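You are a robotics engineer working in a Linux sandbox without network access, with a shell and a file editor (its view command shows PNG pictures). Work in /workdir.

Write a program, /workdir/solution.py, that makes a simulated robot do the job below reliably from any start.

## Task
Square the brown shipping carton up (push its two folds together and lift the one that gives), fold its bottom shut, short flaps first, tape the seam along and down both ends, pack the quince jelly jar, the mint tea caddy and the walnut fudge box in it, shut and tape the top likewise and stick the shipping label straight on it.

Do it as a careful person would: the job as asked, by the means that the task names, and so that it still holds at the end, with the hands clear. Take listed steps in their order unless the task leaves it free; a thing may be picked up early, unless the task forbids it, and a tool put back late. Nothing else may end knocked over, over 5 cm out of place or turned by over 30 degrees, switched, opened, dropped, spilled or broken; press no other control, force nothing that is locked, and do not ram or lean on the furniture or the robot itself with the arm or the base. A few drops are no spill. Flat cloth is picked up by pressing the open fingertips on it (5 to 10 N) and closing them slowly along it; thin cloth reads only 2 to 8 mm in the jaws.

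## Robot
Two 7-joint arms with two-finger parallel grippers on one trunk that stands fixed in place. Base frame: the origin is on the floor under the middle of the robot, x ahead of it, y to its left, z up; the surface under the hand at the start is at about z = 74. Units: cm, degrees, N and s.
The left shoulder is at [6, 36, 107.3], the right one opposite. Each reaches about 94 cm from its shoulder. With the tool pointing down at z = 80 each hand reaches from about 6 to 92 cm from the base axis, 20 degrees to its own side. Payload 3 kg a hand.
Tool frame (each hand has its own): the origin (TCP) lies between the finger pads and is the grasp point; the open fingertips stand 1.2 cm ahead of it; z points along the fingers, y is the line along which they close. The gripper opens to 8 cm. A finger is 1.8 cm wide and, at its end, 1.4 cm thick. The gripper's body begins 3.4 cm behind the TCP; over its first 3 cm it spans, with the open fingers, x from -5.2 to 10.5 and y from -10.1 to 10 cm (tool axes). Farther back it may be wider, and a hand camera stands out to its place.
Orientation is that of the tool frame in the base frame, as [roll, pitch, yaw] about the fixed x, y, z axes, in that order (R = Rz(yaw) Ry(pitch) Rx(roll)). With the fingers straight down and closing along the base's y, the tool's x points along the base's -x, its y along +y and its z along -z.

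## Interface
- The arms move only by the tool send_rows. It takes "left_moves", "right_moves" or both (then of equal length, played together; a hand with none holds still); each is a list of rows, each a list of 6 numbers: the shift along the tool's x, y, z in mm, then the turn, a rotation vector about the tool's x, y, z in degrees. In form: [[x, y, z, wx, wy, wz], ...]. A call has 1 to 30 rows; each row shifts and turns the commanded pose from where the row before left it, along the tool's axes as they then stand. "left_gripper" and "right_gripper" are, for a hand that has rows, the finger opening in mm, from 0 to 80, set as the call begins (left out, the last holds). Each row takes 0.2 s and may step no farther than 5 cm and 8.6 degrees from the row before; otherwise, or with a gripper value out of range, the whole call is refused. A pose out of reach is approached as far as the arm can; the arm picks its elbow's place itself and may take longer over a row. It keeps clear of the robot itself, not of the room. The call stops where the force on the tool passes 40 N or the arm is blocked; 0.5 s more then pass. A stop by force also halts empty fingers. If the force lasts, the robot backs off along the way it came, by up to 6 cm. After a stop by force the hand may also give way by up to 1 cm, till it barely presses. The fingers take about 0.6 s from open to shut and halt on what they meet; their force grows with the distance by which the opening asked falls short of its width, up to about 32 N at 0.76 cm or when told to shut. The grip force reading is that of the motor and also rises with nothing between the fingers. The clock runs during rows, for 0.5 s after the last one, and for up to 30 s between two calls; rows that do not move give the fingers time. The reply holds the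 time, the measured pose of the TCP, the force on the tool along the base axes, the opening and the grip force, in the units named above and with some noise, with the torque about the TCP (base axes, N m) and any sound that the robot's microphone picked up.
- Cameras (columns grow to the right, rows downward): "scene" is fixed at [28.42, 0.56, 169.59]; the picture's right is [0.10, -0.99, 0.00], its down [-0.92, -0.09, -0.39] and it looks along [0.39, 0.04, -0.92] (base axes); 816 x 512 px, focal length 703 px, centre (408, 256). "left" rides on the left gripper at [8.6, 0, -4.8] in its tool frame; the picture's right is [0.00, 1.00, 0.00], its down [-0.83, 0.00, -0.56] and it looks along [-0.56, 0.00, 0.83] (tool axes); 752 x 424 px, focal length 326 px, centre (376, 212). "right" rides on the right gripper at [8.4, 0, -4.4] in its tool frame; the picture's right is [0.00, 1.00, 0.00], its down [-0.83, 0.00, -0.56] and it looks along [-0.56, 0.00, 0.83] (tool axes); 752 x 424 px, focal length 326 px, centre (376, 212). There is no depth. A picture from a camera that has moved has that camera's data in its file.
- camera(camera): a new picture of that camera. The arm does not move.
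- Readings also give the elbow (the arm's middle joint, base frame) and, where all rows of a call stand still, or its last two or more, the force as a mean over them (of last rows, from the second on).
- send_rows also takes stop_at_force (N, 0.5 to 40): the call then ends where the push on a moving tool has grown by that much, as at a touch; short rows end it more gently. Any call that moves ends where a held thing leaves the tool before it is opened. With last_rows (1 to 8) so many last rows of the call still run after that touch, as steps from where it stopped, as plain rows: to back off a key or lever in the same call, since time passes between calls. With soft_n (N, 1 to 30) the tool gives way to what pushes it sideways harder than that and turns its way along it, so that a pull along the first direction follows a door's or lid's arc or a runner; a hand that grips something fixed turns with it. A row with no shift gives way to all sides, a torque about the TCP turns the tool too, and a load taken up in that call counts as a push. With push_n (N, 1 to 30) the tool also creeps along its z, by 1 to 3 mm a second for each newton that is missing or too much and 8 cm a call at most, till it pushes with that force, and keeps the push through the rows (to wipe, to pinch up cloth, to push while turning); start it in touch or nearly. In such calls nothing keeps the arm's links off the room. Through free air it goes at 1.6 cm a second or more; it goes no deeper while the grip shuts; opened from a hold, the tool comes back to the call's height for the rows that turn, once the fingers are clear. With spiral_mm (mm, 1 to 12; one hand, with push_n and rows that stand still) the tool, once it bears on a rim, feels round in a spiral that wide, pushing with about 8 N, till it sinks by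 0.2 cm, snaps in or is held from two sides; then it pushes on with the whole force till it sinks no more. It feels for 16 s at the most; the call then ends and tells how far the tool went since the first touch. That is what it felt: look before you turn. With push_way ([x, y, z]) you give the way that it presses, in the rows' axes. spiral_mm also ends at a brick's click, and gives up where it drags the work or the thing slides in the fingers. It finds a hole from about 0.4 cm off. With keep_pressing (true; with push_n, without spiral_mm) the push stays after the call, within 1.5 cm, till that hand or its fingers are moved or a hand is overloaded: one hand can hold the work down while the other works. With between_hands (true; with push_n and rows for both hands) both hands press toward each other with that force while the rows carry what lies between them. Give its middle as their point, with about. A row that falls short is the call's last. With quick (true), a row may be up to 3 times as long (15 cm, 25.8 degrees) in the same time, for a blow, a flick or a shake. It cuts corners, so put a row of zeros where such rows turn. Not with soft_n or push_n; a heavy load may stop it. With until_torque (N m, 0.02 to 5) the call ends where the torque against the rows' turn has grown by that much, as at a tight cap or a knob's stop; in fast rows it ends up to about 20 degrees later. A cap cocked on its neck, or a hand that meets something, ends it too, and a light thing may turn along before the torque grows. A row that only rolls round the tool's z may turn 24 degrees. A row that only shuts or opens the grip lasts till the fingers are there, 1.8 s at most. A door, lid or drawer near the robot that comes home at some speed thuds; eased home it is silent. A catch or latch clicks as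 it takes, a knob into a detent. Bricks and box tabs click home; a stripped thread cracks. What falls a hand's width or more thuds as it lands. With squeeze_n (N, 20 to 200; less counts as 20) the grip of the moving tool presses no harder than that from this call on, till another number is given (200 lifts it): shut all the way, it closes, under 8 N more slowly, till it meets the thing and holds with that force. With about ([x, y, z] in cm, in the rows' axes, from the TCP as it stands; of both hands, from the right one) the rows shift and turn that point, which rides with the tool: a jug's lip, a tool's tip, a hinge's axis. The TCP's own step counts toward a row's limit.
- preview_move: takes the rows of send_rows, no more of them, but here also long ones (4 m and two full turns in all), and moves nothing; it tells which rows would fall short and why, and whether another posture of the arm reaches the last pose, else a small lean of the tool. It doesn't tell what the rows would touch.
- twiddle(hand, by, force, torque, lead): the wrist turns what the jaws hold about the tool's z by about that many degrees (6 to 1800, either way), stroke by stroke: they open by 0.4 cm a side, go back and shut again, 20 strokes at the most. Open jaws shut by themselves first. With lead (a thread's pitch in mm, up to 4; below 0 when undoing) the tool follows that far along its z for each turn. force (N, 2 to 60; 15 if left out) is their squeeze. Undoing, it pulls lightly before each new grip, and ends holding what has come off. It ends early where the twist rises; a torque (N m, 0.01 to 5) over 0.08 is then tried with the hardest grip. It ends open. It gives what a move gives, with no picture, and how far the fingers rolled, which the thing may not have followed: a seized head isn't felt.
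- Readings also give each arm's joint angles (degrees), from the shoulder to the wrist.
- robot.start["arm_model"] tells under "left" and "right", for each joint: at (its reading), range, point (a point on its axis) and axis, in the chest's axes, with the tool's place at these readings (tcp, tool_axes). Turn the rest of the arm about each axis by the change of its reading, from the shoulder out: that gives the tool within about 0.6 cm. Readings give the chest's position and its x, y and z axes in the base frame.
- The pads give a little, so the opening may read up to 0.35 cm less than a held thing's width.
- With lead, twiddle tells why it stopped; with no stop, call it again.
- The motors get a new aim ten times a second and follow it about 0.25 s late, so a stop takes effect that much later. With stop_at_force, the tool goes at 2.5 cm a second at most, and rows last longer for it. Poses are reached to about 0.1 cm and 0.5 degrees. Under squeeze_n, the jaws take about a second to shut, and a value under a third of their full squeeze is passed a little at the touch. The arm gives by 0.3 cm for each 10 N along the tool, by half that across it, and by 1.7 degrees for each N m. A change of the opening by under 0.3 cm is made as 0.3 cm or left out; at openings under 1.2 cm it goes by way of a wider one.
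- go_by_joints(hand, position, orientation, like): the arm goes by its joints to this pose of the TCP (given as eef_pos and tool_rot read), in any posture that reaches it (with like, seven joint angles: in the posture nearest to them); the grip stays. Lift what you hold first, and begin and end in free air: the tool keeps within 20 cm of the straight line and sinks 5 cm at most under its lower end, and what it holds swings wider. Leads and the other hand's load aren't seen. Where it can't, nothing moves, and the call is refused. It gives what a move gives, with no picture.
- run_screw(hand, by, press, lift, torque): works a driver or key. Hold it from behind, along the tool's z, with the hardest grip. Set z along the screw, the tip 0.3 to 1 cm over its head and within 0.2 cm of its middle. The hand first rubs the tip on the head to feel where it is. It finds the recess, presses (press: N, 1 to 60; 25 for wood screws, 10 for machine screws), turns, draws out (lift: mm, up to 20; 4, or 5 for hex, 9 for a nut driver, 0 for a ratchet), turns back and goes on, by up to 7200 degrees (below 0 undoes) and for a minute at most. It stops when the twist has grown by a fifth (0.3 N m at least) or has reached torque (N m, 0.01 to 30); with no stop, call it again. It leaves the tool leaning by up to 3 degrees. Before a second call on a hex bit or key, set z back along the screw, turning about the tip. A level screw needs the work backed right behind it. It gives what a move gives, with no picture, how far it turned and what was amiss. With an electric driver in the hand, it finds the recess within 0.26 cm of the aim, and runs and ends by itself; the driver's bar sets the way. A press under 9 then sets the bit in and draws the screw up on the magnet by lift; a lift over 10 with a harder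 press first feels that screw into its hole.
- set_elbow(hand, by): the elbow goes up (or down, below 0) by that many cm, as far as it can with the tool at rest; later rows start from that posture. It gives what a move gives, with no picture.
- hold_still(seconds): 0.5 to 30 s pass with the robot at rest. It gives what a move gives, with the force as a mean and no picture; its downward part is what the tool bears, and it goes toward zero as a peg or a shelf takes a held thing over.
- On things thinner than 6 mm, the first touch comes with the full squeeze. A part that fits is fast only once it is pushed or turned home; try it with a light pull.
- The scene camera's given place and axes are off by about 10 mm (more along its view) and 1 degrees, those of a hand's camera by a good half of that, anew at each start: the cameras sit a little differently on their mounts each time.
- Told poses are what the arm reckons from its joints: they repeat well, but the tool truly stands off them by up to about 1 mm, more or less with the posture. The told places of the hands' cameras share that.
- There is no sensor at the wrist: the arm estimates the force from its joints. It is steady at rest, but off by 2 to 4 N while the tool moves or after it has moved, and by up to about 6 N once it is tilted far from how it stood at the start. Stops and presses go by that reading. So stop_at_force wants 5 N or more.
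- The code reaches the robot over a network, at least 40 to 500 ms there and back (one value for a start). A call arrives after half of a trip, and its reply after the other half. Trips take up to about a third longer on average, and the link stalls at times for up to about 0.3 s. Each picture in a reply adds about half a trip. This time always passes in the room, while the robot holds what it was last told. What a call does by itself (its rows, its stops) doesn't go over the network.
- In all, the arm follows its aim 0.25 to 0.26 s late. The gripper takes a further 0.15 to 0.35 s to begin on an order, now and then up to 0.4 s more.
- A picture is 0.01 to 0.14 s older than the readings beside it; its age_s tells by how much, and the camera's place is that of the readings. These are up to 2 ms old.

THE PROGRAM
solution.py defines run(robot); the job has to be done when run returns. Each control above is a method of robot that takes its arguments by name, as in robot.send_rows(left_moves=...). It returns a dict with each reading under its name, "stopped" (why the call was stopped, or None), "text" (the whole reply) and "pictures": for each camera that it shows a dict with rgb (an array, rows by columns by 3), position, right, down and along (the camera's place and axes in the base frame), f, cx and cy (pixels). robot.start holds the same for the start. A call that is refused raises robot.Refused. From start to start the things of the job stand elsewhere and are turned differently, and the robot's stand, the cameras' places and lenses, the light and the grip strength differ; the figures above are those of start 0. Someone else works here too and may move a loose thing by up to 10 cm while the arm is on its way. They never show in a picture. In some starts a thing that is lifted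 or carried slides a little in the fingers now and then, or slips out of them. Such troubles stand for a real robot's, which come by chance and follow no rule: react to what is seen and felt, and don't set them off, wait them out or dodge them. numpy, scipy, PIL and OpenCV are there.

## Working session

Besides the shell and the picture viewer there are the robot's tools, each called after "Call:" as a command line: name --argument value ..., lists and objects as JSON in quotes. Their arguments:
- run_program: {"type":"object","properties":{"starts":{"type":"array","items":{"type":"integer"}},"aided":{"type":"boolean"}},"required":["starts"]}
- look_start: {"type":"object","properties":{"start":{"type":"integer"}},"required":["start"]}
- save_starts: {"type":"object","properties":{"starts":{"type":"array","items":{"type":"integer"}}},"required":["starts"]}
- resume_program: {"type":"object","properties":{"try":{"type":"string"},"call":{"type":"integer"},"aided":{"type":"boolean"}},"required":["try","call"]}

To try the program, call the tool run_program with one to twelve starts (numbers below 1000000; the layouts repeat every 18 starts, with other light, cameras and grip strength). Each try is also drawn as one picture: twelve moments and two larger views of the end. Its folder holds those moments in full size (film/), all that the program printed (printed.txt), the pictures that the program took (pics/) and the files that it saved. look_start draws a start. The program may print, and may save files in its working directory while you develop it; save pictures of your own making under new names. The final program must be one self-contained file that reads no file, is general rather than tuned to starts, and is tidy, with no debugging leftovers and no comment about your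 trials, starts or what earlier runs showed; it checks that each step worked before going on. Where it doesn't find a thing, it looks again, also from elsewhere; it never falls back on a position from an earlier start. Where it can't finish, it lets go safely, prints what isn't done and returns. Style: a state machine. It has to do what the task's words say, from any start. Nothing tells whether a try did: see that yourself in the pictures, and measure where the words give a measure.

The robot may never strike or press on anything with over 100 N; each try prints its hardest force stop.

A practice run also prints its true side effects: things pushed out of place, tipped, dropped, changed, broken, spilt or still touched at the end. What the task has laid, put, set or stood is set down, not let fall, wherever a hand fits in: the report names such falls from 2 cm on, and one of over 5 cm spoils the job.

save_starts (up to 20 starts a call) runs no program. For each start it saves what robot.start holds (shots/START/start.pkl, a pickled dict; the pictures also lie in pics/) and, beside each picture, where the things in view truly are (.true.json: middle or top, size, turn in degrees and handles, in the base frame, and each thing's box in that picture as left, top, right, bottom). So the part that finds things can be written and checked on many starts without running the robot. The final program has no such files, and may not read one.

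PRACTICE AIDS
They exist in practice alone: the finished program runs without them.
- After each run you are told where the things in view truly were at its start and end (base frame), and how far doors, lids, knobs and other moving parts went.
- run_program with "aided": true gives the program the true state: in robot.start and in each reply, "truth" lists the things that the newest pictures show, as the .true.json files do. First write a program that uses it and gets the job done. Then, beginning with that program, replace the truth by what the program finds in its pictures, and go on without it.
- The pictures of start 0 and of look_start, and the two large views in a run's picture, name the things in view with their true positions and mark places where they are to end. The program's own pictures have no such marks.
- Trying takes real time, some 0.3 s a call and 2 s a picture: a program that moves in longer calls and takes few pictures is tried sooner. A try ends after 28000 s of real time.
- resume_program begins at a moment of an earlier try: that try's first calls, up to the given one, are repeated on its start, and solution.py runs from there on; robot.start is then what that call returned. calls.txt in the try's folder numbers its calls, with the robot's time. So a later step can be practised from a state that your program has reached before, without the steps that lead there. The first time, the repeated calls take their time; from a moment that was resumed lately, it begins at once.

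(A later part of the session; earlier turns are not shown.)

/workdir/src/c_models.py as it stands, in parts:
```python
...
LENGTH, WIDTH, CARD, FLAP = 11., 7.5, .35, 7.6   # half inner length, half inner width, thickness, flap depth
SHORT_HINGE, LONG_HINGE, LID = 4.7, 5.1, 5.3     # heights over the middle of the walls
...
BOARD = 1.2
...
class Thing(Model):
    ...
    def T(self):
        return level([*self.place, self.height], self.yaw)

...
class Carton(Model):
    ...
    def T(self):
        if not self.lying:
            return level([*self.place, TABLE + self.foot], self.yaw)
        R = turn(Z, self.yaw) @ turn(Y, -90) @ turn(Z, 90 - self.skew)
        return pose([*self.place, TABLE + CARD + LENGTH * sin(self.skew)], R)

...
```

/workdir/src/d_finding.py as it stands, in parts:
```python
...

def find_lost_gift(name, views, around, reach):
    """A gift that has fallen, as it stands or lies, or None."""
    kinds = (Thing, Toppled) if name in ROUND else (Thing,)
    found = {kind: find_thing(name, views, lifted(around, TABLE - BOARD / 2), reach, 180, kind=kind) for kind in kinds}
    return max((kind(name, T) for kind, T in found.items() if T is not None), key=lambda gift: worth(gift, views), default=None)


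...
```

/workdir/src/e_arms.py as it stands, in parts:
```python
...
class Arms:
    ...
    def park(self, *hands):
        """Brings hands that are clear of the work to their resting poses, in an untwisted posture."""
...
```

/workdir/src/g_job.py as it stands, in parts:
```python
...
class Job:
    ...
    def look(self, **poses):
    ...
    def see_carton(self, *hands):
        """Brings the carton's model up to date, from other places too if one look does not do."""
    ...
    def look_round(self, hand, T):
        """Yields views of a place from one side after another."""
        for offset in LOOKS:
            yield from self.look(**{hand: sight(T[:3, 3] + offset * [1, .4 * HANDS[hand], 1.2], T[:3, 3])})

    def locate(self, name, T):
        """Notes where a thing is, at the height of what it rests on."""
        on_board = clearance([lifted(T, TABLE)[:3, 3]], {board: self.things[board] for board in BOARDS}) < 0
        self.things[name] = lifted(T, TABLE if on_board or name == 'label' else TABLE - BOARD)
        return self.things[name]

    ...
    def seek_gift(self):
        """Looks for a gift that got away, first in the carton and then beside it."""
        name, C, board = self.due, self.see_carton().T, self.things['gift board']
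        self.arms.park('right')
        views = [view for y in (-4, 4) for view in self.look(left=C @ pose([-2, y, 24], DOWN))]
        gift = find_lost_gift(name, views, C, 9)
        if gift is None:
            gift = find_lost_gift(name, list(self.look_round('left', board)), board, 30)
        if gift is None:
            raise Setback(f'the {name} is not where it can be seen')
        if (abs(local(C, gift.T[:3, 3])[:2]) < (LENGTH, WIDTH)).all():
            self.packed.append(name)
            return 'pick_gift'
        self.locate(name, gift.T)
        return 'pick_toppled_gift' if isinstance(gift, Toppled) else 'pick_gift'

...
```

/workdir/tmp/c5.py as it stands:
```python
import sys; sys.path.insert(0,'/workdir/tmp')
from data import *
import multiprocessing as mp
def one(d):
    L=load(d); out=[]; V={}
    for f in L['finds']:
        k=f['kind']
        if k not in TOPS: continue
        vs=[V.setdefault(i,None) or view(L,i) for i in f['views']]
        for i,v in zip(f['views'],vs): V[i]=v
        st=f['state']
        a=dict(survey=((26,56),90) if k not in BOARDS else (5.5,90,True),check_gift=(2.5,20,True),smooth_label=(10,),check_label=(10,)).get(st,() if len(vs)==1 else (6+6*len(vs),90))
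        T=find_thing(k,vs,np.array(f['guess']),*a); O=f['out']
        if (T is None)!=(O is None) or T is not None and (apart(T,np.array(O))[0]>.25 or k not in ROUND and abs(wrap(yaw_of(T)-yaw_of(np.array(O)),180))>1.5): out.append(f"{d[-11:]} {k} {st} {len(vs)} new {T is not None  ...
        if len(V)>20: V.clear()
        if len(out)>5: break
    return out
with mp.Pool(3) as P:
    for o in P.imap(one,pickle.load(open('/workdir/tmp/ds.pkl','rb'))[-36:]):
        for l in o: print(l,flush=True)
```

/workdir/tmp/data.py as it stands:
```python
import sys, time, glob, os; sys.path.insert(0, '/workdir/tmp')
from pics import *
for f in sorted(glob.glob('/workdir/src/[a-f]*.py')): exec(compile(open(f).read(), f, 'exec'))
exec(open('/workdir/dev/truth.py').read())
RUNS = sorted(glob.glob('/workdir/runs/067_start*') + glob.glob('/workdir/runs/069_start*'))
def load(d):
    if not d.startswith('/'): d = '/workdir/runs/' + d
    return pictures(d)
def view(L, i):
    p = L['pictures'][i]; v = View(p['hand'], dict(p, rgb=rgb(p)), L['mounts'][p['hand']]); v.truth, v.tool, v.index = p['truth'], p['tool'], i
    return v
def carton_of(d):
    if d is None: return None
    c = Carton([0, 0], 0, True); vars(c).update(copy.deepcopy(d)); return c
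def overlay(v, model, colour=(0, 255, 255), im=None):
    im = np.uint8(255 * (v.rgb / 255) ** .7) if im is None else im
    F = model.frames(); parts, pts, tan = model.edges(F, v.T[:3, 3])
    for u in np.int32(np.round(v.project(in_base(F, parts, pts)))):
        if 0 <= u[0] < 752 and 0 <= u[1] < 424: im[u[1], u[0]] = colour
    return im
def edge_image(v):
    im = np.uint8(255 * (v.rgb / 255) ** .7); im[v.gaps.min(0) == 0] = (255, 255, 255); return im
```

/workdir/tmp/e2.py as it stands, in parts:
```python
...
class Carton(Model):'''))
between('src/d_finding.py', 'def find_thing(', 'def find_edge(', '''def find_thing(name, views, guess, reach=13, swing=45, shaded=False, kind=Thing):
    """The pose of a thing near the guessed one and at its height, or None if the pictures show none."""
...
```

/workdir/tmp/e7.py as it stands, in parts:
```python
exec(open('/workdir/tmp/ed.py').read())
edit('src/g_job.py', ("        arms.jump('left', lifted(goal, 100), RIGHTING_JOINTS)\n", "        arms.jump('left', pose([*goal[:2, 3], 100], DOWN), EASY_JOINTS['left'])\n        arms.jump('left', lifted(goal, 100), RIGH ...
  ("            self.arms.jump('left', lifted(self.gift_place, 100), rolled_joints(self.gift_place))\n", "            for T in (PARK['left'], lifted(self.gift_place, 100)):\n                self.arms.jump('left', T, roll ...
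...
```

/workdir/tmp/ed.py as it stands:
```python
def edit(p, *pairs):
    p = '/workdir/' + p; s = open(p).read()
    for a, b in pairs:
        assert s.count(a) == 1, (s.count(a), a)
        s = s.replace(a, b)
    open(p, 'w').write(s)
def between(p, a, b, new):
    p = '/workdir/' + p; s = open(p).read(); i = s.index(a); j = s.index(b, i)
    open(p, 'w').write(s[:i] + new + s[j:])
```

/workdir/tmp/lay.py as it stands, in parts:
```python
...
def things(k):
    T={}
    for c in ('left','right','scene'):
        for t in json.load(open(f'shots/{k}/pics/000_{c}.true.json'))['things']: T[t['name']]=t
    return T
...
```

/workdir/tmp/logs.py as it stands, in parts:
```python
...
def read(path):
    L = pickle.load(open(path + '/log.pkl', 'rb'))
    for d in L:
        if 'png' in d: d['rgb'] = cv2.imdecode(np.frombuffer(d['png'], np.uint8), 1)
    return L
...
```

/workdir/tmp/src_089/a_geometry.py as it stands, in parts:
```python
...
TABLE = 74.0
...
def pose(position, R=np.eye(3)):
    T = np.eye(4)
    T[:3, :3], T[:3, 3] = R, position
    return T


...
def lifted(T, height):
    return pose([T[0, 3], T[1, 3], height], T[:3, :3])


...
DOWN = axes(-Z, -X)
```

Call:
resume_program --try "086_start1007" --call 194 --aided true

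```text
start 1007: the program ran to its end; ended at 1273 s after 331 calls; force stops 0; side effects: pc tea was dropped, not set down; mint tea caddy was let fall 8 cm into its place; picture: runs/096_start1007/film.png
truly, at the start (base frame, cm): brown shipping carton middle [74.2, 16.5, 74.2], turned -90.0 degrees; quince jelly jar middle [80.4, 35.1, 78.7], turned 79.0 degrees; brown shipping carton inside top [69.7, 16.5, 81.8], turned -90.0 degrees; mint tea caddy middle [71.1, 37.0, 78.9], turned 79.0 degrees; walnut fudge box middle [61.8, 38.8, 77.2], turned 79.0 degrees; shipping label middle [81.3, -18.5, 82.7], turned -92.0 degrees; brown shipping carton right bottom flap middle [65.7, -2.0, 74.4], turned to -0.0 degrees (shut 90.0, open 0.0); red tape gun middle [72.3, -30.5, 78.1], turned -2.0 degrees; mailing board middle [74.0, -25.4, 74.6], turned -92.0 degrees; label feeder middle [83.9, -18.6, 78.9], turned -92.0 degrees; brown shipping carton back bottom flap middle [65.3, 1.5, 75.1], turned to 0.0 degrees (shut 90.0, open 0.0); brown shipping carton right wall middle [74.2, -2.0, 74.4], turned to 2.0 degrees (shut 90.0, open 0.0); brown shipping carton back wall middle [74.2, 1.5, 75.1], turned to 178.0 degrees (shut 90.0, open 0.0); brown shipping carton back top flap middle [83.1, 1.5, 75.1], turned to 0.0 degrees (shut 90.0, open 0.0); brown shipping carton front bottom flap middle [65.3, 16.5, 74.2], turned to 0.0 degrees (shut 90.0, open 0.0); gift board middle [71.1, 37.0, 74.6], turned 79.0 degrees
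truly, at the end (base frame, cm): brown shipping carton middle [68.3, 12.5, 79.2], turned -6.0 degrees; quince jelly jar middle [68.1, 8.8, 77.9], turned -7.0 degrees; mint tea caddy middle [71.8, 14.6, 88.8], turned 83.0 degrees; walnut fudge box middle [61.8, 38.8, 77.2], turned 79.0 degrees; shipping label middle [81.3, -18.5, 82.7], turned -92.0 degrees; brown shipping carton front top flap middle [68.7, 16.2, 85.1], turned to -78.3 degrees (shut 90.0, open 0.0); brown shipping carton left top flap middle [56.7, 6.1, 87.7], turned to 0.1 degrees (shut 90.0, open 0.0); brown shipping carton back top flap middle [66.9, -6.4, 85.5], turned to -71.9 degrees (shut 90.0, open 0.0); red tape gun middle [72.1, -30.6, 78.1], turned -3.0 degrees; gift board middle [71.1, 37.0, 74.6], turned 79.0 degrees; brown shipping carton left wall middle [56.7, 6.1, 79.2], turned to 87.4 degrees (shut 90.0, open 0.0)
truly, parts that move: brown shipping carton right bottom flap turns from 90 (shut) to 0 (open) degrees: -0 at the start, -0 to 90.8 on the way, 90.8 at the end; brown shipping carton back bottom flap turns from 90 (shut) to 0 (open) degrees: 0 at the start, 0 to 90.2 on the way, 90.2 at the end; brown shipping carton right wall turns from 90 (shut) to 0 (open) degrees: 2 at the start, 2 to 87.4 on the way, 87.4 at the end; brown shipping carton back wall turns from 90 (shut) to 0 (open) degrees: 178 at the start, 92.6 to 178 on the way, 92.6 at the end; brown shipping carton back top flap turns from 90 (shut) to 0 (open) degrees: 0 at the start, -72.9 to 0 on the way, -71.9 at the end; brown shipping carton front bottom flap turns from 90 (shut) to 0 (open) degrees: 0 at the start, 0 to 90.2 on the way, 90.1 at the end; brown shipping carton left top flap turns from 90 (shut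) to 0 (open) degrees: 0.1 at the start, 0.1 to 0.1 on the way, 0.1 at the end; brown shipping carton front top flap turns from 90 (shut) to 0 (open) degrees: -70.3 at the start, -127.8 to -69.7 on the way, -78.3 at the end
seek ('y jar', '73.2,52.0,76.7', 'in carton -10,42', 'tilt', 90, 'yaw', 90.0) -> pick_toppled_gift []
seek ('y jar', '71.0,50.9,76.7', 'in carton -12,40', 'tilt', 90, 'yaw', 135.0) -> pick_toppled_gift []
seek ('y jar', '62.1,53.0,76.6', 'in carton -21,39', 'tilt', 90, 'yaw', -90.0) -> pick_toppled_gift []
seek ('y jar', '60.6,20.9,76.6', 'in carton -12,8', 'tilt', 90, 'yaw', 57.0) -> pick_toppled_gift []
! pick_toppled_gift #415 the fingers came down on the jar
seek ('y jar', '60.6,20.9,76.6', 'in carton -10,11', 'tilt', 90, 'yaw', 57.0) -> pick_toppled_gift []
! seek_gift #500 the caddy is not where it can be seen
seek ('caddy', '71.8,14.6,88.8', 'in carton 3,10', 'tilt', 12, 'yaw', 83.0) -> FAIL ['jar']
! seek_gift #523 the caddy is not where it can be seen
seek ('caddy', '71.8,14.6,88.8', 'in carton 3,10', 'tilt', 12, 'yaw', 83.0) -> FAIL ['jar']
Not done: packing the gifts, shutting the top, taping the top, sticking the label on. Last trouble: the caddy is not where it can be seen.
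```

```bash
cd /workdir; cat > tmp/e8.py <<'EOF'
exec(open('/workdir/tmp/ed.py').read())
edit('src/d_finding.py', ('''    """A gift that has fallen, as it stands or lies, or None."""''', '''    """A gift that has fallen near a place and to its height, as it stands or lies, or None."""'''),
 ("lifted(around, TABLE - BOARD / 2), reach", "around, reach"))
edit('src/g_job.py',
 ('''        """Notes where a thing is, at the height of what it rests on."""''', '''        """Notes where a thing is, at the height of what it rests on: a board, the mat or a flap."""'''),
 ("        self.things[name] = lifted(T, TABLE if on_board or name == 'label' else TABLE - BOARD)\n",
  "        self.things[name] = T if T[2, 3] > TABLE + 5 else lifted(T, TABLE if on_board or name == 'label' else TABLE - BOARD)\n"))
between('src/g_job.py', '''        """Looks for a gift that got away''', "        if gift is None:\n            raise", '''        """Looks for a gift that got away: in the carton, on the flap that it was carried over, and beside the carton."""
        name, C = self.due, self.see_carton().T
        flap, board = C @ pose([0, WIDTH + FLAP / 2, LONG_HINGE + 1 - BOARD]), lifted(self.things['gift board'], TABLE - BOARD / 2)
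        self.arms.park('right')
        views = [view for y in (-3, 5) for view in self.look(left=C @ pose([-2, y, 26], DOWN))]
        gift = (find_lost_gift(name, views, lifted(C, TABLE - BOARD / 2), 9) or find_lost_gift(name, views, flap, 10)
                or find_lost_gift(name, list(self.look_round('left', board)), board, 30))
''')
EOF
python3 tmp/e8.py; grep -n "== seek_gift\|== pick_gift" runs/096_start1007/trace.txt | tail -8;  cat > dev/plan.py <<'EOF'

PLAN = {'caddy': [(-3, 13), (0, 10), (0, 20)], 'fudge': [(0, 12), (3, 14), (0, 19), (0, 9)]}
EOF
```

```text
160:== seek_gift 2 after call 350
189:== pick_gift 3 after call 378
207:== seek_gift 3 after call 396
235:== seek_gift 4 after call 424
264:== pick_gift 4 after call 452
283:== pick_gift 0 after call 468
301:== seek_gift 0 after call 486
323:== seek_gift 1 after call 509
```

```bash
cd /workdir; python3 build.py shadow dev/drop.py dev/plan.py --until raise_flaps --resume 096_start1007 486; sed -n '486,488p' runs/096_start1007/calls.txt; sed -n '299,303p' runs/096_start1007/trace.txt | cut -c1-100; head -3 runs/096_start1007/calls.txt
```

```text
shadow 1863 lines
486 1214.9 s camera
487 1217.8 s send_rows
488 1218.0 s camera
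 #483 1213s recover:1625  L 52.1,33.9,113.0 F-1,0,0 w7.94/0 q7,-17,-4,128,-2,69,4 e37 R 52.0,-34.1,1
 #484 1214s look:1019  L 52.0,34.1,113.0 F-0,-1,0 w7.94/0 q7,-18,-4,129,-1,69,4 e37 
== seek_gift 0 after call 486
 #487 1218s look:1019  L 59.0,20.1,108.9 F0,1,1 w7.94/0 q17,-1,-2,118,3,60,-46 e34 R 59.0,-10.5,109.
   > carton ST 67.7,4.9 y-6.5 s92 3,-78,0,-70/90,90,90,90 sh0.82 t1  TRUE ST 67.8,4.9 y-6.4 s93 0,-7
1 2.0 s send_rows
2 3.5 s send_rows
3 3.6 s camera
```

Call:
resume_program --try "096_start1007" --call 486 --aided true

```text
start 1007: the program ran to its end; ended at 1474 s after 169 calls; force stops 0; side effects: pc fudge was dropped, not set down; pc tea was dropped, not set down; mint tea caddy was let fall 18 cm into its place; walnut fudge box was let fall 16 cm into its place; picture: runs/097_start1007/film.png
truly, at the start (base frame, cm): brown shipping carton middle [74.2, 16.5, 74.2], turned -90.0 degrees; quince jelly jar middle [80.4, 35.1, 78.7], turned 79.0 degrees; brown shipping carton inside top [69.7, 16.5, 81.8], turned -90.0 degrees; mint tea caddy middle [71.1, 37.0, 78.9], turned 79.0 degrees; walnut fudge box middle [61.8, 38.8, 77.2], turned 79.0 degrees; shipping label middle [81.3, -18.5, 82.7], turned -92.0 degrees; brown shipping carton right bottom flap middle [65.7, -2.0, 74.4], turned to -0.0 degrees (shut 90.0, open 0.0); red tape gun middle [72.3, -30.5, 78.1], turned -2.0 degrees; mailing board middle [74.0, -25.4, 74.6], turned -92.0 degrees; label feeder middle [83.9, -18.6, 78.9], turned -92.0 degrees; brown shipping carton back bottom flap middle [65.3, 1.5, 75.1], turned to 0.0 degrees (shut 90.0, open 0.0); brown shipping carton right wall middle [74.2, -2.0, 74.4], turned to 2.0 degrees (shut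 90.0, open 0.0); brown shipping carton back wall middle [74.2, 1.5, 75.1], turned to 178.0 degrees (shut 90.0, open 0.0); brown shipping carton back top flap middle [83.1, 1.5, 75.1], turned to 0.0 degrees (shut 90.0, open 0.0); brown shipping carton front bottom flap middle [65.3, 16.5, 74.2], turned to 0.0 degrees (shut 90.0, open 0.0); gift board middle [71.1, 37.0, 74.6], turned 79.0 degrees
truly, at the end (base frame, cm): brown shipping carton middle [70.8, 14.8, 79.2], turned -17.0 degrees; quince jelly jar middle [78.4, 55.1, 76.6], turned -97.0 degrees; brown shipping carton inside top [68.5, 7.4, 74.8], turned -17.0 degrees; mint tea caddy middle [68.1, 3.8, 76.9], turned -14.0 degrees; walnut fudge box middle [71.7, 10.8, 78.3], turned -15.0 degrees; shipping label middle [81.3, -18.5, 82.7], turned -92.0 degrees; brown shipping carton left top flap middle [58.1, 10.6, 87.7], turned to -0.9 degrees (shut 90.0, open 0.0); brown shipping carton front top flap middle [71.9, 18.2, 85.6], turned to -70.1 degrees (shut 90.0, open 0.0); brown shipping carton left wall middle [58.2, 10.6, 79.2], turned to 87.4 degrees (shut 90.0, open 0.0); red tape gun middle [72.1, -30.6, 78.1], turned -3.0 degrees; gift board middle [71.2, 37.0, 74.6], turned 79.0 degrees; brown shipping carton back top flap middle [65.8, -3.6, 85.5], turned to -71.9 degrees (shut 90.0, open 0.0)
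truly, parts that move: brown shipping carton right bottom flap turns from 90 (shut) to 0 (open) degrees: -0 at the start, -0 to 90.8 on the way, 89.9 at the end; brown shipping carton back bottom flap turns from 90 (shut) to 0 (open) degrees: 0 at the start, 0 to 90.2 on the way, 90.2 at the end; brown shipping carton right wall turns from 90 (shut) to 0 (open) degrees: 2 at the start, 2 to 87.4 on the way, 87.4 at the end; brown shipping carton back wall turns from 90 (shut) to 0 (open) degrees: 178 at the start, 92.6 to 178 on the way, 92.6 at the end; brown shipping carton back top flap turns from 90 (shut) to 0 (open) degrees: 0 at the start, -72.9 to 0 on the way, -71.9 at the end; brown shipping carton front bottom flap turns from 90 (shut) to 0 (open) degrees: 0 at the start, 0 to 90.2 on the way, 90 at the end; brown shipping carton left top flap turns from 90 (shut) to 0 (open) degrees: 0.1 at the start, -0.9 to 0.1 on the way, -0.9 at the end; brown shipping carton front top flap turns from 90 (shut) to 0 (open) degrees: -70.3 at the start, -93.4 to -70.1 on the way, -70.1 at the end
seek ('caddy', '68.0,3.7,76.9', 'in carton 0,-1', 'tilt', 89, 'yaw', -13.0) -> pick_gift ['jar', 'caddy']
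seek ('e box', '71.9,17.2,87.0', 'in carton -0,10', 'tilt', 11, 'yaw', 72.0) -> pick_gift ['jar', 'caddy']
? fudge pick_gift #527 Thi None sh0.57 col0.41  TRUE 71.9,17.2 y-18.0 t11
seek ('e box', '75.8,19.2,86.5', 'in carton 3,13', 'tilt', 0, 'yaw', 76.0) -> pick_gift ['jar', 'caddy']
? fudge pick_gift #557 Thi None sh0.43 col0.48  TRUE 75.8,19.2 y-14.0 t0
? fudge pick_gift #559 Thi 75.5,19.6,84.2 y166.1 sh0.68 col0.68  TRUE 75.8,19.2 y-14.0 t0
seek ('e box', '77.9,29.4,77.0', 'in carton 2,24', 'tilt', 166, 'yaw', -122.0) -> pick_gift ['jar', 'caddy']
? fudge pick_gift #594 Thi None sh0.48 col0.98  TRUE 77.9,29.4 y148.0 t166
? fudge pick_gift #596 Thi None sh0.55 col0.96  TRUE 77.9,29.4 y148.0 t166
? fudge pick_gift #598 Thi 78.3,28.9,72.8 y-39.1 sh0.60 col0.95  TRUE 77.9,29.4 y148.0 t166
! seek_gift #630 the fudge is not where it can be seen
seek ('e box', '71.7,10.8,78.3', 'in carton 2,4', 'tilt', 90, 'yaw', -15.0) -> FAIL ['jar', 'caddy']
! seek_gift #653 the fudge is not where it can be seen
seek ('e box', '71.7,10.8,78.3', 'in carton 2,4', 'tilt', 90, 'yaw', -15.0) -> FAIL ['jar', 'caddy']
Not done: packing the gifts, shutting the top, taping the top, sticking the label on. Last trouble: the fudge is not where it can be seen.
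```

```bash
cd /workdir; python3 build.py shadow; OMP_NUM_THREADS=1 timeout 500 python3 tmp/c5.py 2>&1 | tail -5
```

```text
shadow 1816 lines
080_start71 gun take_gun 2 new [ 72.4 -30.6] old False
080_start71 gun take_gun 1 new [ 72.4 -30.6] old False
080_start71 gun take_gun 1 new [ 72.4 -30.6] old False
080_start71 gun take_gun 2 new [ 72.4 -30.6] old False
080_start71 gun take_gun 1 new [ 72.4 -30.6] old False
```

Call:
run_program --starts '[77,78,79,80,81,82,83,84,85,86,87,88]'

```text
start 77: the program ran to its end; ended at 846 s after 374 calls; force stops 0; side effects: none; picture: runs/098_start77/film.png
truly, at the start (base frame, cm): brown shipping carton middle [69.2, 1.5, 74.2], turned -90.0 degrees; quince jelly jar middle [61.9, 22.7, 78.7], turned -83.0 degrees; brown shipping carton inside top [64.7, 1.5, 81.8], turned -90.0 degrees; mint tea caddy middle [71.3, 23.9, 78.9], turned -83.0 degrees; walnut fudge box middle [80.7, 25.1, 77.2], turned -83.0 degrees; shipping label middle [76.6, -31.2, 82.7], turned -88.0 degrees; brown shipping carton back bottom flap middle [60.3, -13.5, 75.1], turned to 0.0 degrees (shut 90.0, open 0.0); brown shipping carton back wall middle [69.2, -13.5, 75.1], turned to 178.0 degrees (shut 90.0, open 0.0); gift board middle [71.3, 23.9, 74.6], turned -83.0 degrees; brown shipping carton front bottom flap middle [60.3, 1.5, 74.2], turned to 0.0 degrees (shut 90.0, open 0.0); brown shipping carton left bottom flap middle [60.7, 5.0, 74.8], turned to 0.0 degrees (shut 90.0, open 0.0); brown shipping carton back top flap middle [78.1, -13.5, 75.1], turned to 0.0 degrees (shut 90.0, open 0.0); label feeder middle [79.2, -31.1, 78.9], turned -88.0 degrees; brown shipping carton left wall middle [69.2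, 5.0, 74.8], turned to 2.0 degrees (shut 90.0, open 0.0); mailing board middle [69.8, -38.6, 74.6], turned -88.0 degrees; red tape gun middle [68.6, -43.8, 78.1], turned 2.0 degrees
truly, at the end (base frame, cm): brown shipping carton middle [64.2, 1.4, 79.2], turned -6.0 degrees; quince jelly jar middle [64.2, -2.1, 77.9], turned -96.0 degrees; brown shipping carton inside top [63.5, -6.2, 74.8], turned -6.0 degrees; mint tea caddy middle [79.2, 1.2, 76.6], turned 62.0 degrees; walnut fudge box middle [80.7, 25.1, 77.2], turned -83.0 degrees; shipping label middle [76.6, -31.2, 82.7], turned -88.0 degrees; brown shipping carton back top flap middle [63.0, -17.5, 85.5], turned to -72.0 degrees (shut 90.0, open 0.0); brown shipping carton left top flap middle [52.7, -5.1, 87.7], turned to 0.1 degrees (shut 90.0, open 0.0); brown shipping carton back wall middle [63.4, -13.9, 79.2], turned to 92.6 degrees (shut 90.0, open 0.0); red tape gun middle [68.2, -44.3, 78.1], turned 2.0 degrees; brown shipping carton front top flap middle [64.6, 5.0, 85.5], turned to -71.6 degrees (shut 90.0, open 0.0); mailing board middle [69.8, -38.6, 74.6], turned -88.0 degrees; brown shipping carton right top flap middle [74.9, -7.3, 87.7], turned to 0.2 degrees (shut 90.0, open 0.0); label feeder middle [79.2, -31.1, 78.9], turned -88.0 degrees; gift board middle [71.3, 23.9, 74.6], turned -83.0 degrees; brown shipping carton left wall middle [52.7, -5.1, 79.2], turned to 87.4 degrees (shut 90.0, open 0.0)
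truly, parts that move: brown shipping carton back bottom flap turns from 90 (shut) to 0 (open) degrees: 0 at the start, -1.5 to 90.4 on the way, 90.2 at the end; brown shipping carton back wall turns from 90 (shut) to 0 (open) degrees: 178 at the start, 45 to 178 on the way, 92.6 at the end; brown shipping carton front bottom flap turns from 90 (shut) to 0 (open) degrees: 0 at the start, -2 to 90.3 on the way, 90.2 at the end; brown shipping carton left bottom flap turns from 90 (shut) to 0 (open) degrees: 0 at the start, -1.1 to 149.4 on the way, 89.9 at the end; brown shipping carton back top flap turns from 90 (shut) to 0 (open) degrees: 0 at the start, -120.2 to 1.2 on the way, -72 at the end; brown shipping carton left wall turns from 90 (shut) to 0 (open) degrees: 2 at the start, 2 to 135 on the way, 87.4 at the end; brown shipping carton right bottom flap turns from 90 (shut) to 0 (open) degrees: -0 at the start, -0 to 154.2 on the way, 90.6 at the end; brown shipping carton right wall turns from 90 (shut) to 0 (open) degrees: 2 at the start, 2 to 135 on the way, 87.4 at the end
sag None #102
! pick_gift #218 stopped in row 6 (left hand): the held thing left the tool; the commanded pose is now the 
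! seek_gift #238 the caddy is not where it can be seen
! seek_gift #258 the caddy is not where it can be seen
! seek_gift #278 the caddy is not where it can be seen
? caddy pick_toppled_gift #301 Top None sh0.43 col-0.03
? caddy pick_toppled_gift #303 Top None sh0.27 col0.50
? caddy pick_toppled_gift #305 Top None sh0.28 col0.40
? caddy pick_toppled_gift #307 Top None sh0.31 col0.32
! pick_toppled_gift #307 the caddy is not where it can be seen
! seek_gift #327 the caddy is not where it can be seen
! seek_gift #347 the caddy is not where it can be seen
! seek_gift #367 the caddy is not where it can be seen
Not done: packing the gifts, shutting the top, taping the top, sticking the label on. Last trouble: the caddy is not where it can be seen.

start 78: the program ran to its end; ended at 1164 s after 382 calls; force stops 0; side effects: none; picture: runs/098_start78/film.png
truly, at the start (base frame, cm): brown shipping carton middle [69.2, 1.5, 74.2], turned -90.0 degrees; quince jelly jar middle [60.0, 26.1, 78.7], turned -101.0 degrees; brown shipping carton inside top [64.7, 1.5, 81.8], turned -90.0 degrees; mint tea caddy middle [69.3, 24.3, 78.9], turned -101.0 degrees; walnut fudge box middle [78.6, 22.5, 77.2], turned -101.0 degrees; shipping label middle [77.7, -34.9, 82.7], turned -90.0 degrees; laundry lamp switch middle [69.0, 56.6, 110.1], turned to 12.0 degrees (shut -12.0, open 12.0); brown shipping carton back bottom flap middle [60.3, -13.5, 75.1], turned to 0.0 degrees (shut 90.0, open 0.0); brown shipping carton right bottom flap middle [60.7, -17.0, 74.4], turned to -0.0 degrees (shut 90.0, open 0.0); gift board middle [69.3, 24.3, 74.6], turned -101.0 degrees; brown shipping carton right wall middle [69.2, -17.0, 74.4], turned to 2.0 degrees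 (shut 90.0, open 0.0); brown shipping carton back wall middle [69.2, -13.5, 75.1], turned to 178.0 degrees (shut 90.0, open 0.0); brown shipping carton front bottom flap middle [60.3, 1.5, 74.2], turned to 0.0 degrees (shut 90.0, open 0.0); brown shipping carton back top flap middle [78.1, -13.5, 75.1], turned to 0.0 degrees (shut 90.0, open 0.0); brown shipping carton left bottom flap middle [60.7, 5.0, 74.8], turned to 0.0 degrees (shut 90.0, open 0.0); label feeder middle [80.3, -34.9, 78.9], turned -90.0 degrees
truly, at the end (base frame, cm): brown shipping carton middle [63.3, -13.2, 79.2], turned 174.0 degrees; shipping label middle [63.9, -9.3, 84.5], turned -96.0 degrees; laundry lamp switch middle [69.0, 56.6, 110.1], turned to 12.0 degrees (shut -12.0, open 12.0); brown shipping carton front top flap middle [63.7, -9.4, 84.3], turned to 90.3 degrees (shut 90.0, open 0.0); brown shipping carton right top flap middle [56.7, -4.6, 83.9], turned to 90.0 degrees (shut 90.0, open 0.0); red tape gun middle [68.6, -47.8, 78.1], turned 1.0 degrees; gift board middle [69.3, 24.3, 74.6], turned -101.0 degrees; mailing board middle [70.8, -42.0, 74.6], turned -90.0 degrees; brown shipping carton left top flap middle [71.3, -6.4, 83.9], turned to 90.0 degrees (shut 90.0, open 0.0); label feeder middle [80.5, -34.9, 78.9], turned -90.0 degrees
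truly, parts that move: laundry lamp switch turns from -12 (shut) to 12 (open) degrees: 12 at the start, 12 to 12 on the way, 12 at the end; brown shipping carton back bottom flap turns from 90 (shut) to 0 (open) degrees: 0 at the start, -1.5 to 90.4 on the way, 90 at the end; brown shipping carton right bottom flap turns from 90 (shut) to 0 (open) degrees: -0 at the start, -0 to 153.4 on the way, 89.7 at the end; brown shipping carton right wall turns from 90 (shut) to 0 (open) degrees: 2 at the start, 2 to 135 on the way, 88.8 at the end; brown shipping carton back wall turns from 90 (shut) to 0 (open) degrees: 178 at the start, 45 to 178 on the way, 91.2 at the end; brown shipping carton front bottom flap turns from 90 (shut) to 0 (open) degrees: 0 at the start, -2 to 90.4 on the way, 90 at the end; brown shipping carton back top flap turns from 90 (shut) to 0 (open) degrees: 0 at the start, -120.4 to 90.3 on the way, 90.3 at the end; brown shipping carton left bottom flap turns from 90 (shut) to 0 (open) degrees: 0 at the start, -1.4 to 150.7 on the way, 89.7 at the end
label 0.2,-3.8 0.3
The carton is packed, taped and labelled.

start 79: the program ran to its end; ended at 1059 s after 386 calls; force stops 0; side effects: none; picture: runs/098_start79/film.png
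truly, at the start (base frame, cm): brown shipping carton middle [64.2, -3.5, 74.2], turned -90.0 degrees; quince jelly jar middle [55.7, 24.4, 78.7], turned -115.0 degrees; brown shipping carton inside top [59.7, -3.5, 81.8], turned -90.0 degrees; mint tea caddy middle [64.3, 20.4, 78.9], turned -115.0 degrees; walnut fudge box middle [72.9, 16.4, 77.2], turned -115.0 degrees; shipping label middle [70.2, -37.4, 82.7], turned -84.0 degrees; brown shipping carton back bottom flap middle [55.3, -18.5, 75.1], turned to 0.0 degrees (shut 90.0, open 0.0); brown shipping carton back wall middle [64.2, -18.5, 75.1], turned to 178.0 degrees (shut 90.0, open 0.0); brown shipping carton front bottom flap middle [55.3, -3.5, 74.2], turned to 0.0 degrees (shut 90.0, open 0.0); gift board middle [64.3, 20.4, 74.6], turned -115.0 degrees; brown shipping carton left bottom flap middle [55.7, 0.0, 74.8], turned to 0.0 degrees (shut 90.0, open 0.0); brown shipping carton left wall middle [64.2, 0.0, 74.8], turned to 2.0 degrees (shut 90.0, open 0.0); brown shipping carton back top flap middle [73.1, -18.5, 75.1], turned to 0.0 degrees (shut 90.0, open 0.0); label feeder middle [72.8, -37.1, 78.9], turned -84.0 degrees; brown shipping carton front top flap middle [73.1, -3.5, 74.2], turned to 0.0 degrees (shut 90.0, open 0.0); brown shipping carton left top flap middle [72.7, 0.0, 74.8], turned to 0.0 degrees (shut 90.0, open 0.0)
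truly, at the end (base frame, cm): brown shipping carton middle [60.1, -18.2, 79.2], turned -179.0 degrees; shipping label middle [59.9, -14.3, 84.5], turned -90.0 degrees; brown shipping carton front top flap middle [60.0, -14.4, 84.3], turned to 90.3 degrees (shut 90.0, open 0.0); brown shipping carton right top flap middle [52.5, -10.5, 83.9], turned to 90.0 degrees (shut 90.0, open 0.0); label feeder middle [73.0, -37.1, 78.9], turned -85.0 degrees; brown shipping carton left top flap middle [67.2, -10.5, 83.9], turned to 90.3 degrees (shut 90.0, open 0.0); brown shipping carton back top flap middle [59.6, -6.6, 84.3], turned to 90.3 degrees (shut 90.0, open 0.0); red tape gun middle [62.7, -50.6, 78.1], turned 6.0 degrees; brown shipping carton right wall middle [48.6, -10.6, 79.2], turned to 88.6 degrees (shut 90.0, open 0.0); mailing board middle [64.1, -45.1, 74.6], turned -85.0 degrees; gift board middle [64.3, 20.4, 74.6], turned -115.0 degrees
truly, parts that move: brown shipping carton back bottom flap turns from 90 (shut) to 0 (open) degrees: 0 at the start, -1.4 to 90.3 on the way, 90 at the end; brown shipping carton back wall turns from 90 (shut) to 0 (open) degrees: 178 at the start, 45 to 178 on the way, 91.4 at the end; brown shipping carton front bottom flap turns from 90 (shut) to 0 (open) degrees: 0 at the start, -2 to 90.3 on the way, 90 at the end; brown shipping carton left bottom flap turns from 90 (shut) to 0 (open) degrees: 0 at the start, -1.2 to 148.9 on the way, 89.7 at the end; brown shipping carton left wall turns from 90 (shut) to 0 (open) degrees: 2 at the start, 2 to 135 on the way, 88.6 at the end; brown shipping carton back top flap turns from 90 (shut) to 0 (open) degrees: 0 at the start, -120.3 to 90.3 on the way, 90.3 at the end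; brown shipping carton front top flap turns from 90 (shut) to 0 (open) degrees: 0 at the start, -120.6 to 90.3 on the way, 90.3 at the end; brown shipping carton left top flap turns from 90 (shut) to 0 (open) degrees: 0 at the start, -0.9 to 149.4 on the way, 90.3 at the end
label 0.1,-3.8 -0.2
The carton is packed, taped and labelled.

start 80: the program ran to its end; ended at 1116 s after 400 calls; force stops 0; side effects: none; picture: runs/098_start80/film.png
truly, at the start (base frame, cm): brown shipping carton middle [64.2, 6.5, 74.2], turned -90.0 degrees; quince jelly jar middle [70.9, 27.8, 78.7], turned 96.0 degrees; brown shipping carton inside top [59.7, 6.5, 81.8], turned -90.0 degrees; mint tea caddy middle [61.4, 26.8, 78.9], turned 96.0 degrees; walnut fudge box middle [52.0, 25.8, 77.2], turned 96.0 degrees; shipping label middle [72.3, -28.4, 82.7], turned -90.0 degrees; label feeder middle [74.9, -28.4, 78.9], turned -90.0 degrees; brown shipping carton back wall middle [64.2, -8.5, 75.1], turned to 178.0 degrees (shut 90.0, open 0.0); gift board middle [61.4, 26.8, 74.6], turned 96.0 degrees; brown shipping carton back top flap middle [73.1, -8.5, 75.1], turned to 0.0 degrees (shut 90.0, open 0.0); brown shipping carton back bottom flap middle [55.3, -8.5, 75.1], turned to 0.0 degrees (shut 90.0, open 0.0); red tape gun middle [63.8, -40.7, 78.1], turned 0.0 degrees; mailing board middle [65.3, -35.5, 74.6], turned -90.0 degrees; brown shipping carton front top flap middle [73.1, 6.5, 74.2], turned to 0.0 degrees (shut 90.0, open 0.0); brown shipping carton left bottom flap middle [55.7, 10.0, 74.8], turned to 0.0 degrees (shut 90.0, open 0.0); brown shipping carton left wall middle [64.2, 10.0, 74.8], turned to 2.0 degrees (shut 90.0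, open 0.0)
truly, at the end (base frame, cm): brown shipping carton middle [59.9, -8.5, 79.2], turned 180.0 degrees; shipping label middle [60.0, -4.7, 84.5], turned -90.0 degrees; red tape gun middle [63.4, -40.8, 78.1], turned -2.0 degrees; gift board middle [61.4, 26.8, 74.6], turned 96.0 degrees; mailing board middle [65.4, -35.5, 74.6], turned -90.0 degrees; label feeder middle [75.1, -28.4, 78.9], turned -90.0 degrees; brown shipping carton front top flap middle [59.9, -4.7, 84.3], turned to 90.3 degrees (shut 90.0, open 0.0); brown shipping carton back top flap middle [59.6, 3.0, 84.3], turned to 90.3 degrees (shut 90.0, open 0.0); brown shipping carton back wall middle [59.7, 6.9, 79.2], turned to 91.3 degrees (shut 90.0, open 0.0); brown shipping carton right top flap middle [52.4, -0.7, 83.9], turned to 90.0 degrees (shut 90.0, open 0.0)
truly, parts that move: brown shipping carton back wall turns from 90 (shut) to 0 (open) degrees: 178 at the start, 45 to 178 on the way, 91.3 at the end; brown shipping carton back top flap turns from 90 (shut) to 0 (open) degrees: 0 at the start, -120.1 to 90.3 on the way, 90.3 at the end; brown shipping carton back bottom flap turns from 90 (shut) to 0 (open) degrees: 0 at the start, -1.4 to 90.4 on the way, 90 at the end; brown shipping carton front top flap turns from 90 (shut) to 0 (open) degrees: 0 at the start, -119.7 to 90.3 on the way, 90.3 at the end; brown shipping carton left bottom flap turns from 90 (shut) to 0 (open) degrees: 0 at the start, -0.9 to 149 on the way, 89.7 at the end; brown shipping carton left wall turns from 90 (shut) to 0 (open) degrees: 2 at the start, 2 to 135 on the way, 88.7 at the end; brown shipping carton right bottom flap turns from 90 (shut) to 0 (open) degrees: -0 at the start, -0 to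 154.2 on the way, 89.7 at the end; brown shipping carton front bottom flap turns from 90 (shut) to 0 (open) degrees: 0 at the start, -2.3 to 90.3 on the way, 90 at the end
! take_gun #310 stopped in row 7 (right hand): the held thing left the tool; the commanded pose is now the
label 0.3,-3.8 0.2
The carton is packed, taped and labelled.

start 81: the program ran to its end; ended at 1094 s after 386 calls; force stops 0; side effects: none; picture: runs/098_start81/film.png
truly, at the start (base frame, cm): brown shipping carton middle [64.2, 11.5, 74.2], turned -90.0 degrees; quince jelly jar middle [54.0, 34.7, 78.7], turned -98.0 degrees; brown shipping carton inside top [59.7, 11.5, 81.8], turned -90.0 degrees; mint tea caddy middle [63.5, 33.4, 78.9], turned -98.0 degrees; walnut fudge box middle [72.9, 32.2, 77.2], turned -98.0 degrees; shipping label middle [72.7, -24.4, 82.7], turned -89.0 degrees; brown shipping carton back bottom flap middle [55.3, -3.5, 75.1], turned to 0.0 degrees (shut 90.0, open 0.0); gift board middle [63.5, 33.4, 74.6], turned -98.0 degrees; brown shipping carton left bottom flap middle [55.7, 15.0, 74.8], turned to 0.0 degrees (shut 90.0, open 0.0); brown shipping carton back wall middle [64.2, -3.5, 75.1], turned to 178.0 degrees (shut 90.0, open 0.0); brown shipping carton front bottom flap middle [55.3, 11.5, 74.2], turned to 0.0 degrees (shut 90.0, open 0.0); brown shipping carton left wall middle [64.2, 15.0, 74.8], turned to 2.0 degrees (shut 90.0, open 0.0)
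truly, at the end (base frame, cm): brown shipping carton middle [60.0, -3.1, 79.2], turned 180.0 degrees; shipping label middle [60.0, 0.8, 84.5], turned -90.0 degrees; red tape gun middle [64.0, -37.2, 78.1], turned 1.0 degrees; brown shipping carton back top flap middle [59.7, 8.4, 84.3], turned to 90.3 degrees (shut 90.0, open 0.0); gift board middle [63.5, 33.4, 74.6], turned -98.0 degrees; brown shipping carton back wall middle [59.7, 12.2, 79.2], turned to 91.4 degrees (shut 90.0, open 0.0); mailing board middle [66.0, -31.6, 74.6], turned -89.0 degrees; brown shipping carton right top flap middle [52.5, 4.7, 83.9], turned to 90.0 degrees (shut 90.0, open 0.0); label feeder middle [75.5, -24.3, 78.9], turned -89.0 degrees; brown shipping carton left top flap middle [67.3, 4.5, 83.9], turned to 90.0 degrees (shut 90.0, open 0.0); brown shipping carton front top flap middle [60.1, 0.7, 84.3], turned to 90.3 degrees (shut 90.0, open 0.0); brown shipping carton right wall middle [48.7, 4.6, 79.2], turned to 88.6 degrees (shut 90.0, open 0.0)
truly, parts that move: brown shipping carton back bottom flap turns from 90 (shut) to 0 (open) degrees: 0 at the start, -1.4 to 90.3 on the way, 90 at the end; brown shipping carton left bottom flap turns from 90 (shut) to 0 (open) degrees: 0 at the start, -1.5 to 154.4 on the way, 90.5 at the end; brown shipping carton back wall turns from 90 (shut) to 0 (open) degrees: 178 at the start, 45 to 178 on the way, 91.4 at the end; brown shipping carton front bottom flap turns from 90 (shut) to 0 (open) degrees: 0 at the start, -2 to 90.4 on the way, 90 at the end; brown shipping carton left wall turns from 90 (shut) to 0 (open) degrees: 2 at the start, 2 to 135 on the way, 88.6 at the end; brown shipping carton right bottom flap turns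 from 90 (shut) to 0 (open) degrees: -0 at the start, -0 to 149.3 on the way, 89.7 at the end; brown shipping carton right wall turns from 90 (shut) to 0 (open) degrees: 2 at the start, 2 to 135 on the way, 88.6 at the end; brown shipping carton left top flap turns from 90 (shut) to 0 (open) degrees: 0 at the start, -1.5 to 146.9 on the way, 90 at the end
label 0.1,-3.8 0.2
The carton is packed, taped and labelled.

start 82: the program ran to its end; ended at 1121 s after 408 calls; force stops 1, the hardest at 45 N; side effects: none; picture: runs/098_start82/film.png
truly, at the start (base frame, cm): brown shipping carton middle [64.2, 6.5, 74.2], turned -90.0 degrees; quince jelly jar middle [54.0, 27.1, 78.7], turned -93.0 degrees; brown shipping carton inside top [59.7, 6.5, 81.8], turned -90.0 degrees; mint tea caddy middle [63.4, 26.6, 78.9], turned -93.0 degrees; walnut fudge box middle [72.9, 26.0, 77.2], turned -93.0 degrees; shipping label middle [70.5, -28.2, 82.7], turned -91.0 degrees; brown shipping carton back bottom flap middle [55.3, -8.5, 75.1], turned to 0.0 degrees (shut 90.0, open 0.0); brown shipping carton back wall middle [64.2, -8.5, 75.1], turned to 178.0 degrees (shut 90.0, open 0.0); gift board middle [63.4, 26.6, 74.6], turned -93.0 degrees; label feeder middle [73.1, -28.2, 78.9], turned -91.0 degrees; mailing board middle [63.4, -35.2, 74.6], turned -91.0 degrees; red tape gun middle [61.8, -40.4, 78.1], turned -1.0 degrees; brown shipping carton back top flap middle [73.1, -8.5, 75.1], turned to 0.0 degrees (shut 90.0, open 0.0); brown shipping carton left bottom flap middle [55.7, 10.0, 74.8], turned to 0.0 degrees (shut 90.0, open 0.0); brown shipping carton front bottom flap middle [55.3, 6.5, 74.2], turned to 0.0 degrees (shut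 90.0, open 0.0); brown shipping carton left wall middle [64.2, 10.0, 74.8], turned to 2.0 degrees (shut 90.0, open 0.0)
truly, at the end (base frame, cm): brown shipping carton middle [60.3, -8.5, 79.2], turned 180.0 degrees; shipping label middle [60.1, -4.7, 84.5], turned -90.0 degrees; red tape gun middle [61.8, -40.3, 78.1], turned -3.0 degrees; mailing board middle [63.5, -35.2, 74.6], turned -91.0 degrees; gift board middle [63.4, 26.6, 74.6], turned -93.0 degrees; label feeder middle [73.2, -28.2, 78.9], turned -91.0 degrees; brown shipping carton front top flap middle [60.3, -4.7, 84.3], turned to 90.3 degrees (shut 90.0, open 0.0); brown shipping carton back top flap middle [60.0, 3.0, 84.3], turned to 90.3 degrees (shut 90.0, open 0.0); brown shipping carton back wall middle [60.0, 6.8, 79.2], turned to 91.4 degrees (shut 90.0, open 0.0); brown shipping carton right top flap middle [52.8, -0.7, 83.9], turned to 89.9 degrees (shut 90.0, open 0.0)
truly, parts that move: brown shipping carton back bottom flap turns from 90 (shut) to 0 (open) degrees: 0 at the start, -1.5 to 90.4 on the way, 90 at the end; brown shipping carton back wall turns from 90 (shut) to 0 (open) degrees: 178 at the start, 45 to 178 on the way, 91.4 at the end; brown shipping carton back top flap turns from 90 (shut) to 0 (open) degrees: 0 at the start, -119 to 90.3 on the way, 90.3 at the end; brown shipping carton left bottom flap turns from 90 (shut) to 0 (open) degrees: 0 at the start, -1.3 to 151.5 on the way, 89.7 at the end; brown shipping carton front bottom flap turns from 90 (shut) to 0 (open) degrees: 0 at the start, -2 to 90.4 on the way, 90 at the end; brown shipping carton left wall turns from 90 (shut) to 0 (open) degrees: 2 at the start, 2 to 135 on the way, 88.6 at the end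; brown shipping carton right bottom flap turns from 90 (shut) to 0 (open) degrees: -0 at the start, -0 to 153.6 on the way, 89.8 at the end; brown shipping carton right wall turns from 90 (shut) to 0 (open) degrees: 2 at the start, 2 to 135 on the way, 88.6 at the end
! stick_label #380 stopped in row 22 (right hand): the force on the tool passed its limit at 45 N (the readin
label -0.0,-3.8 0.4
The carton is packed, taped and labelled.

start 83: the program ran to its end; ended at 1155 s after 381 calls; force stops 0; side effects: none; picture: runs/098_start83/film.png
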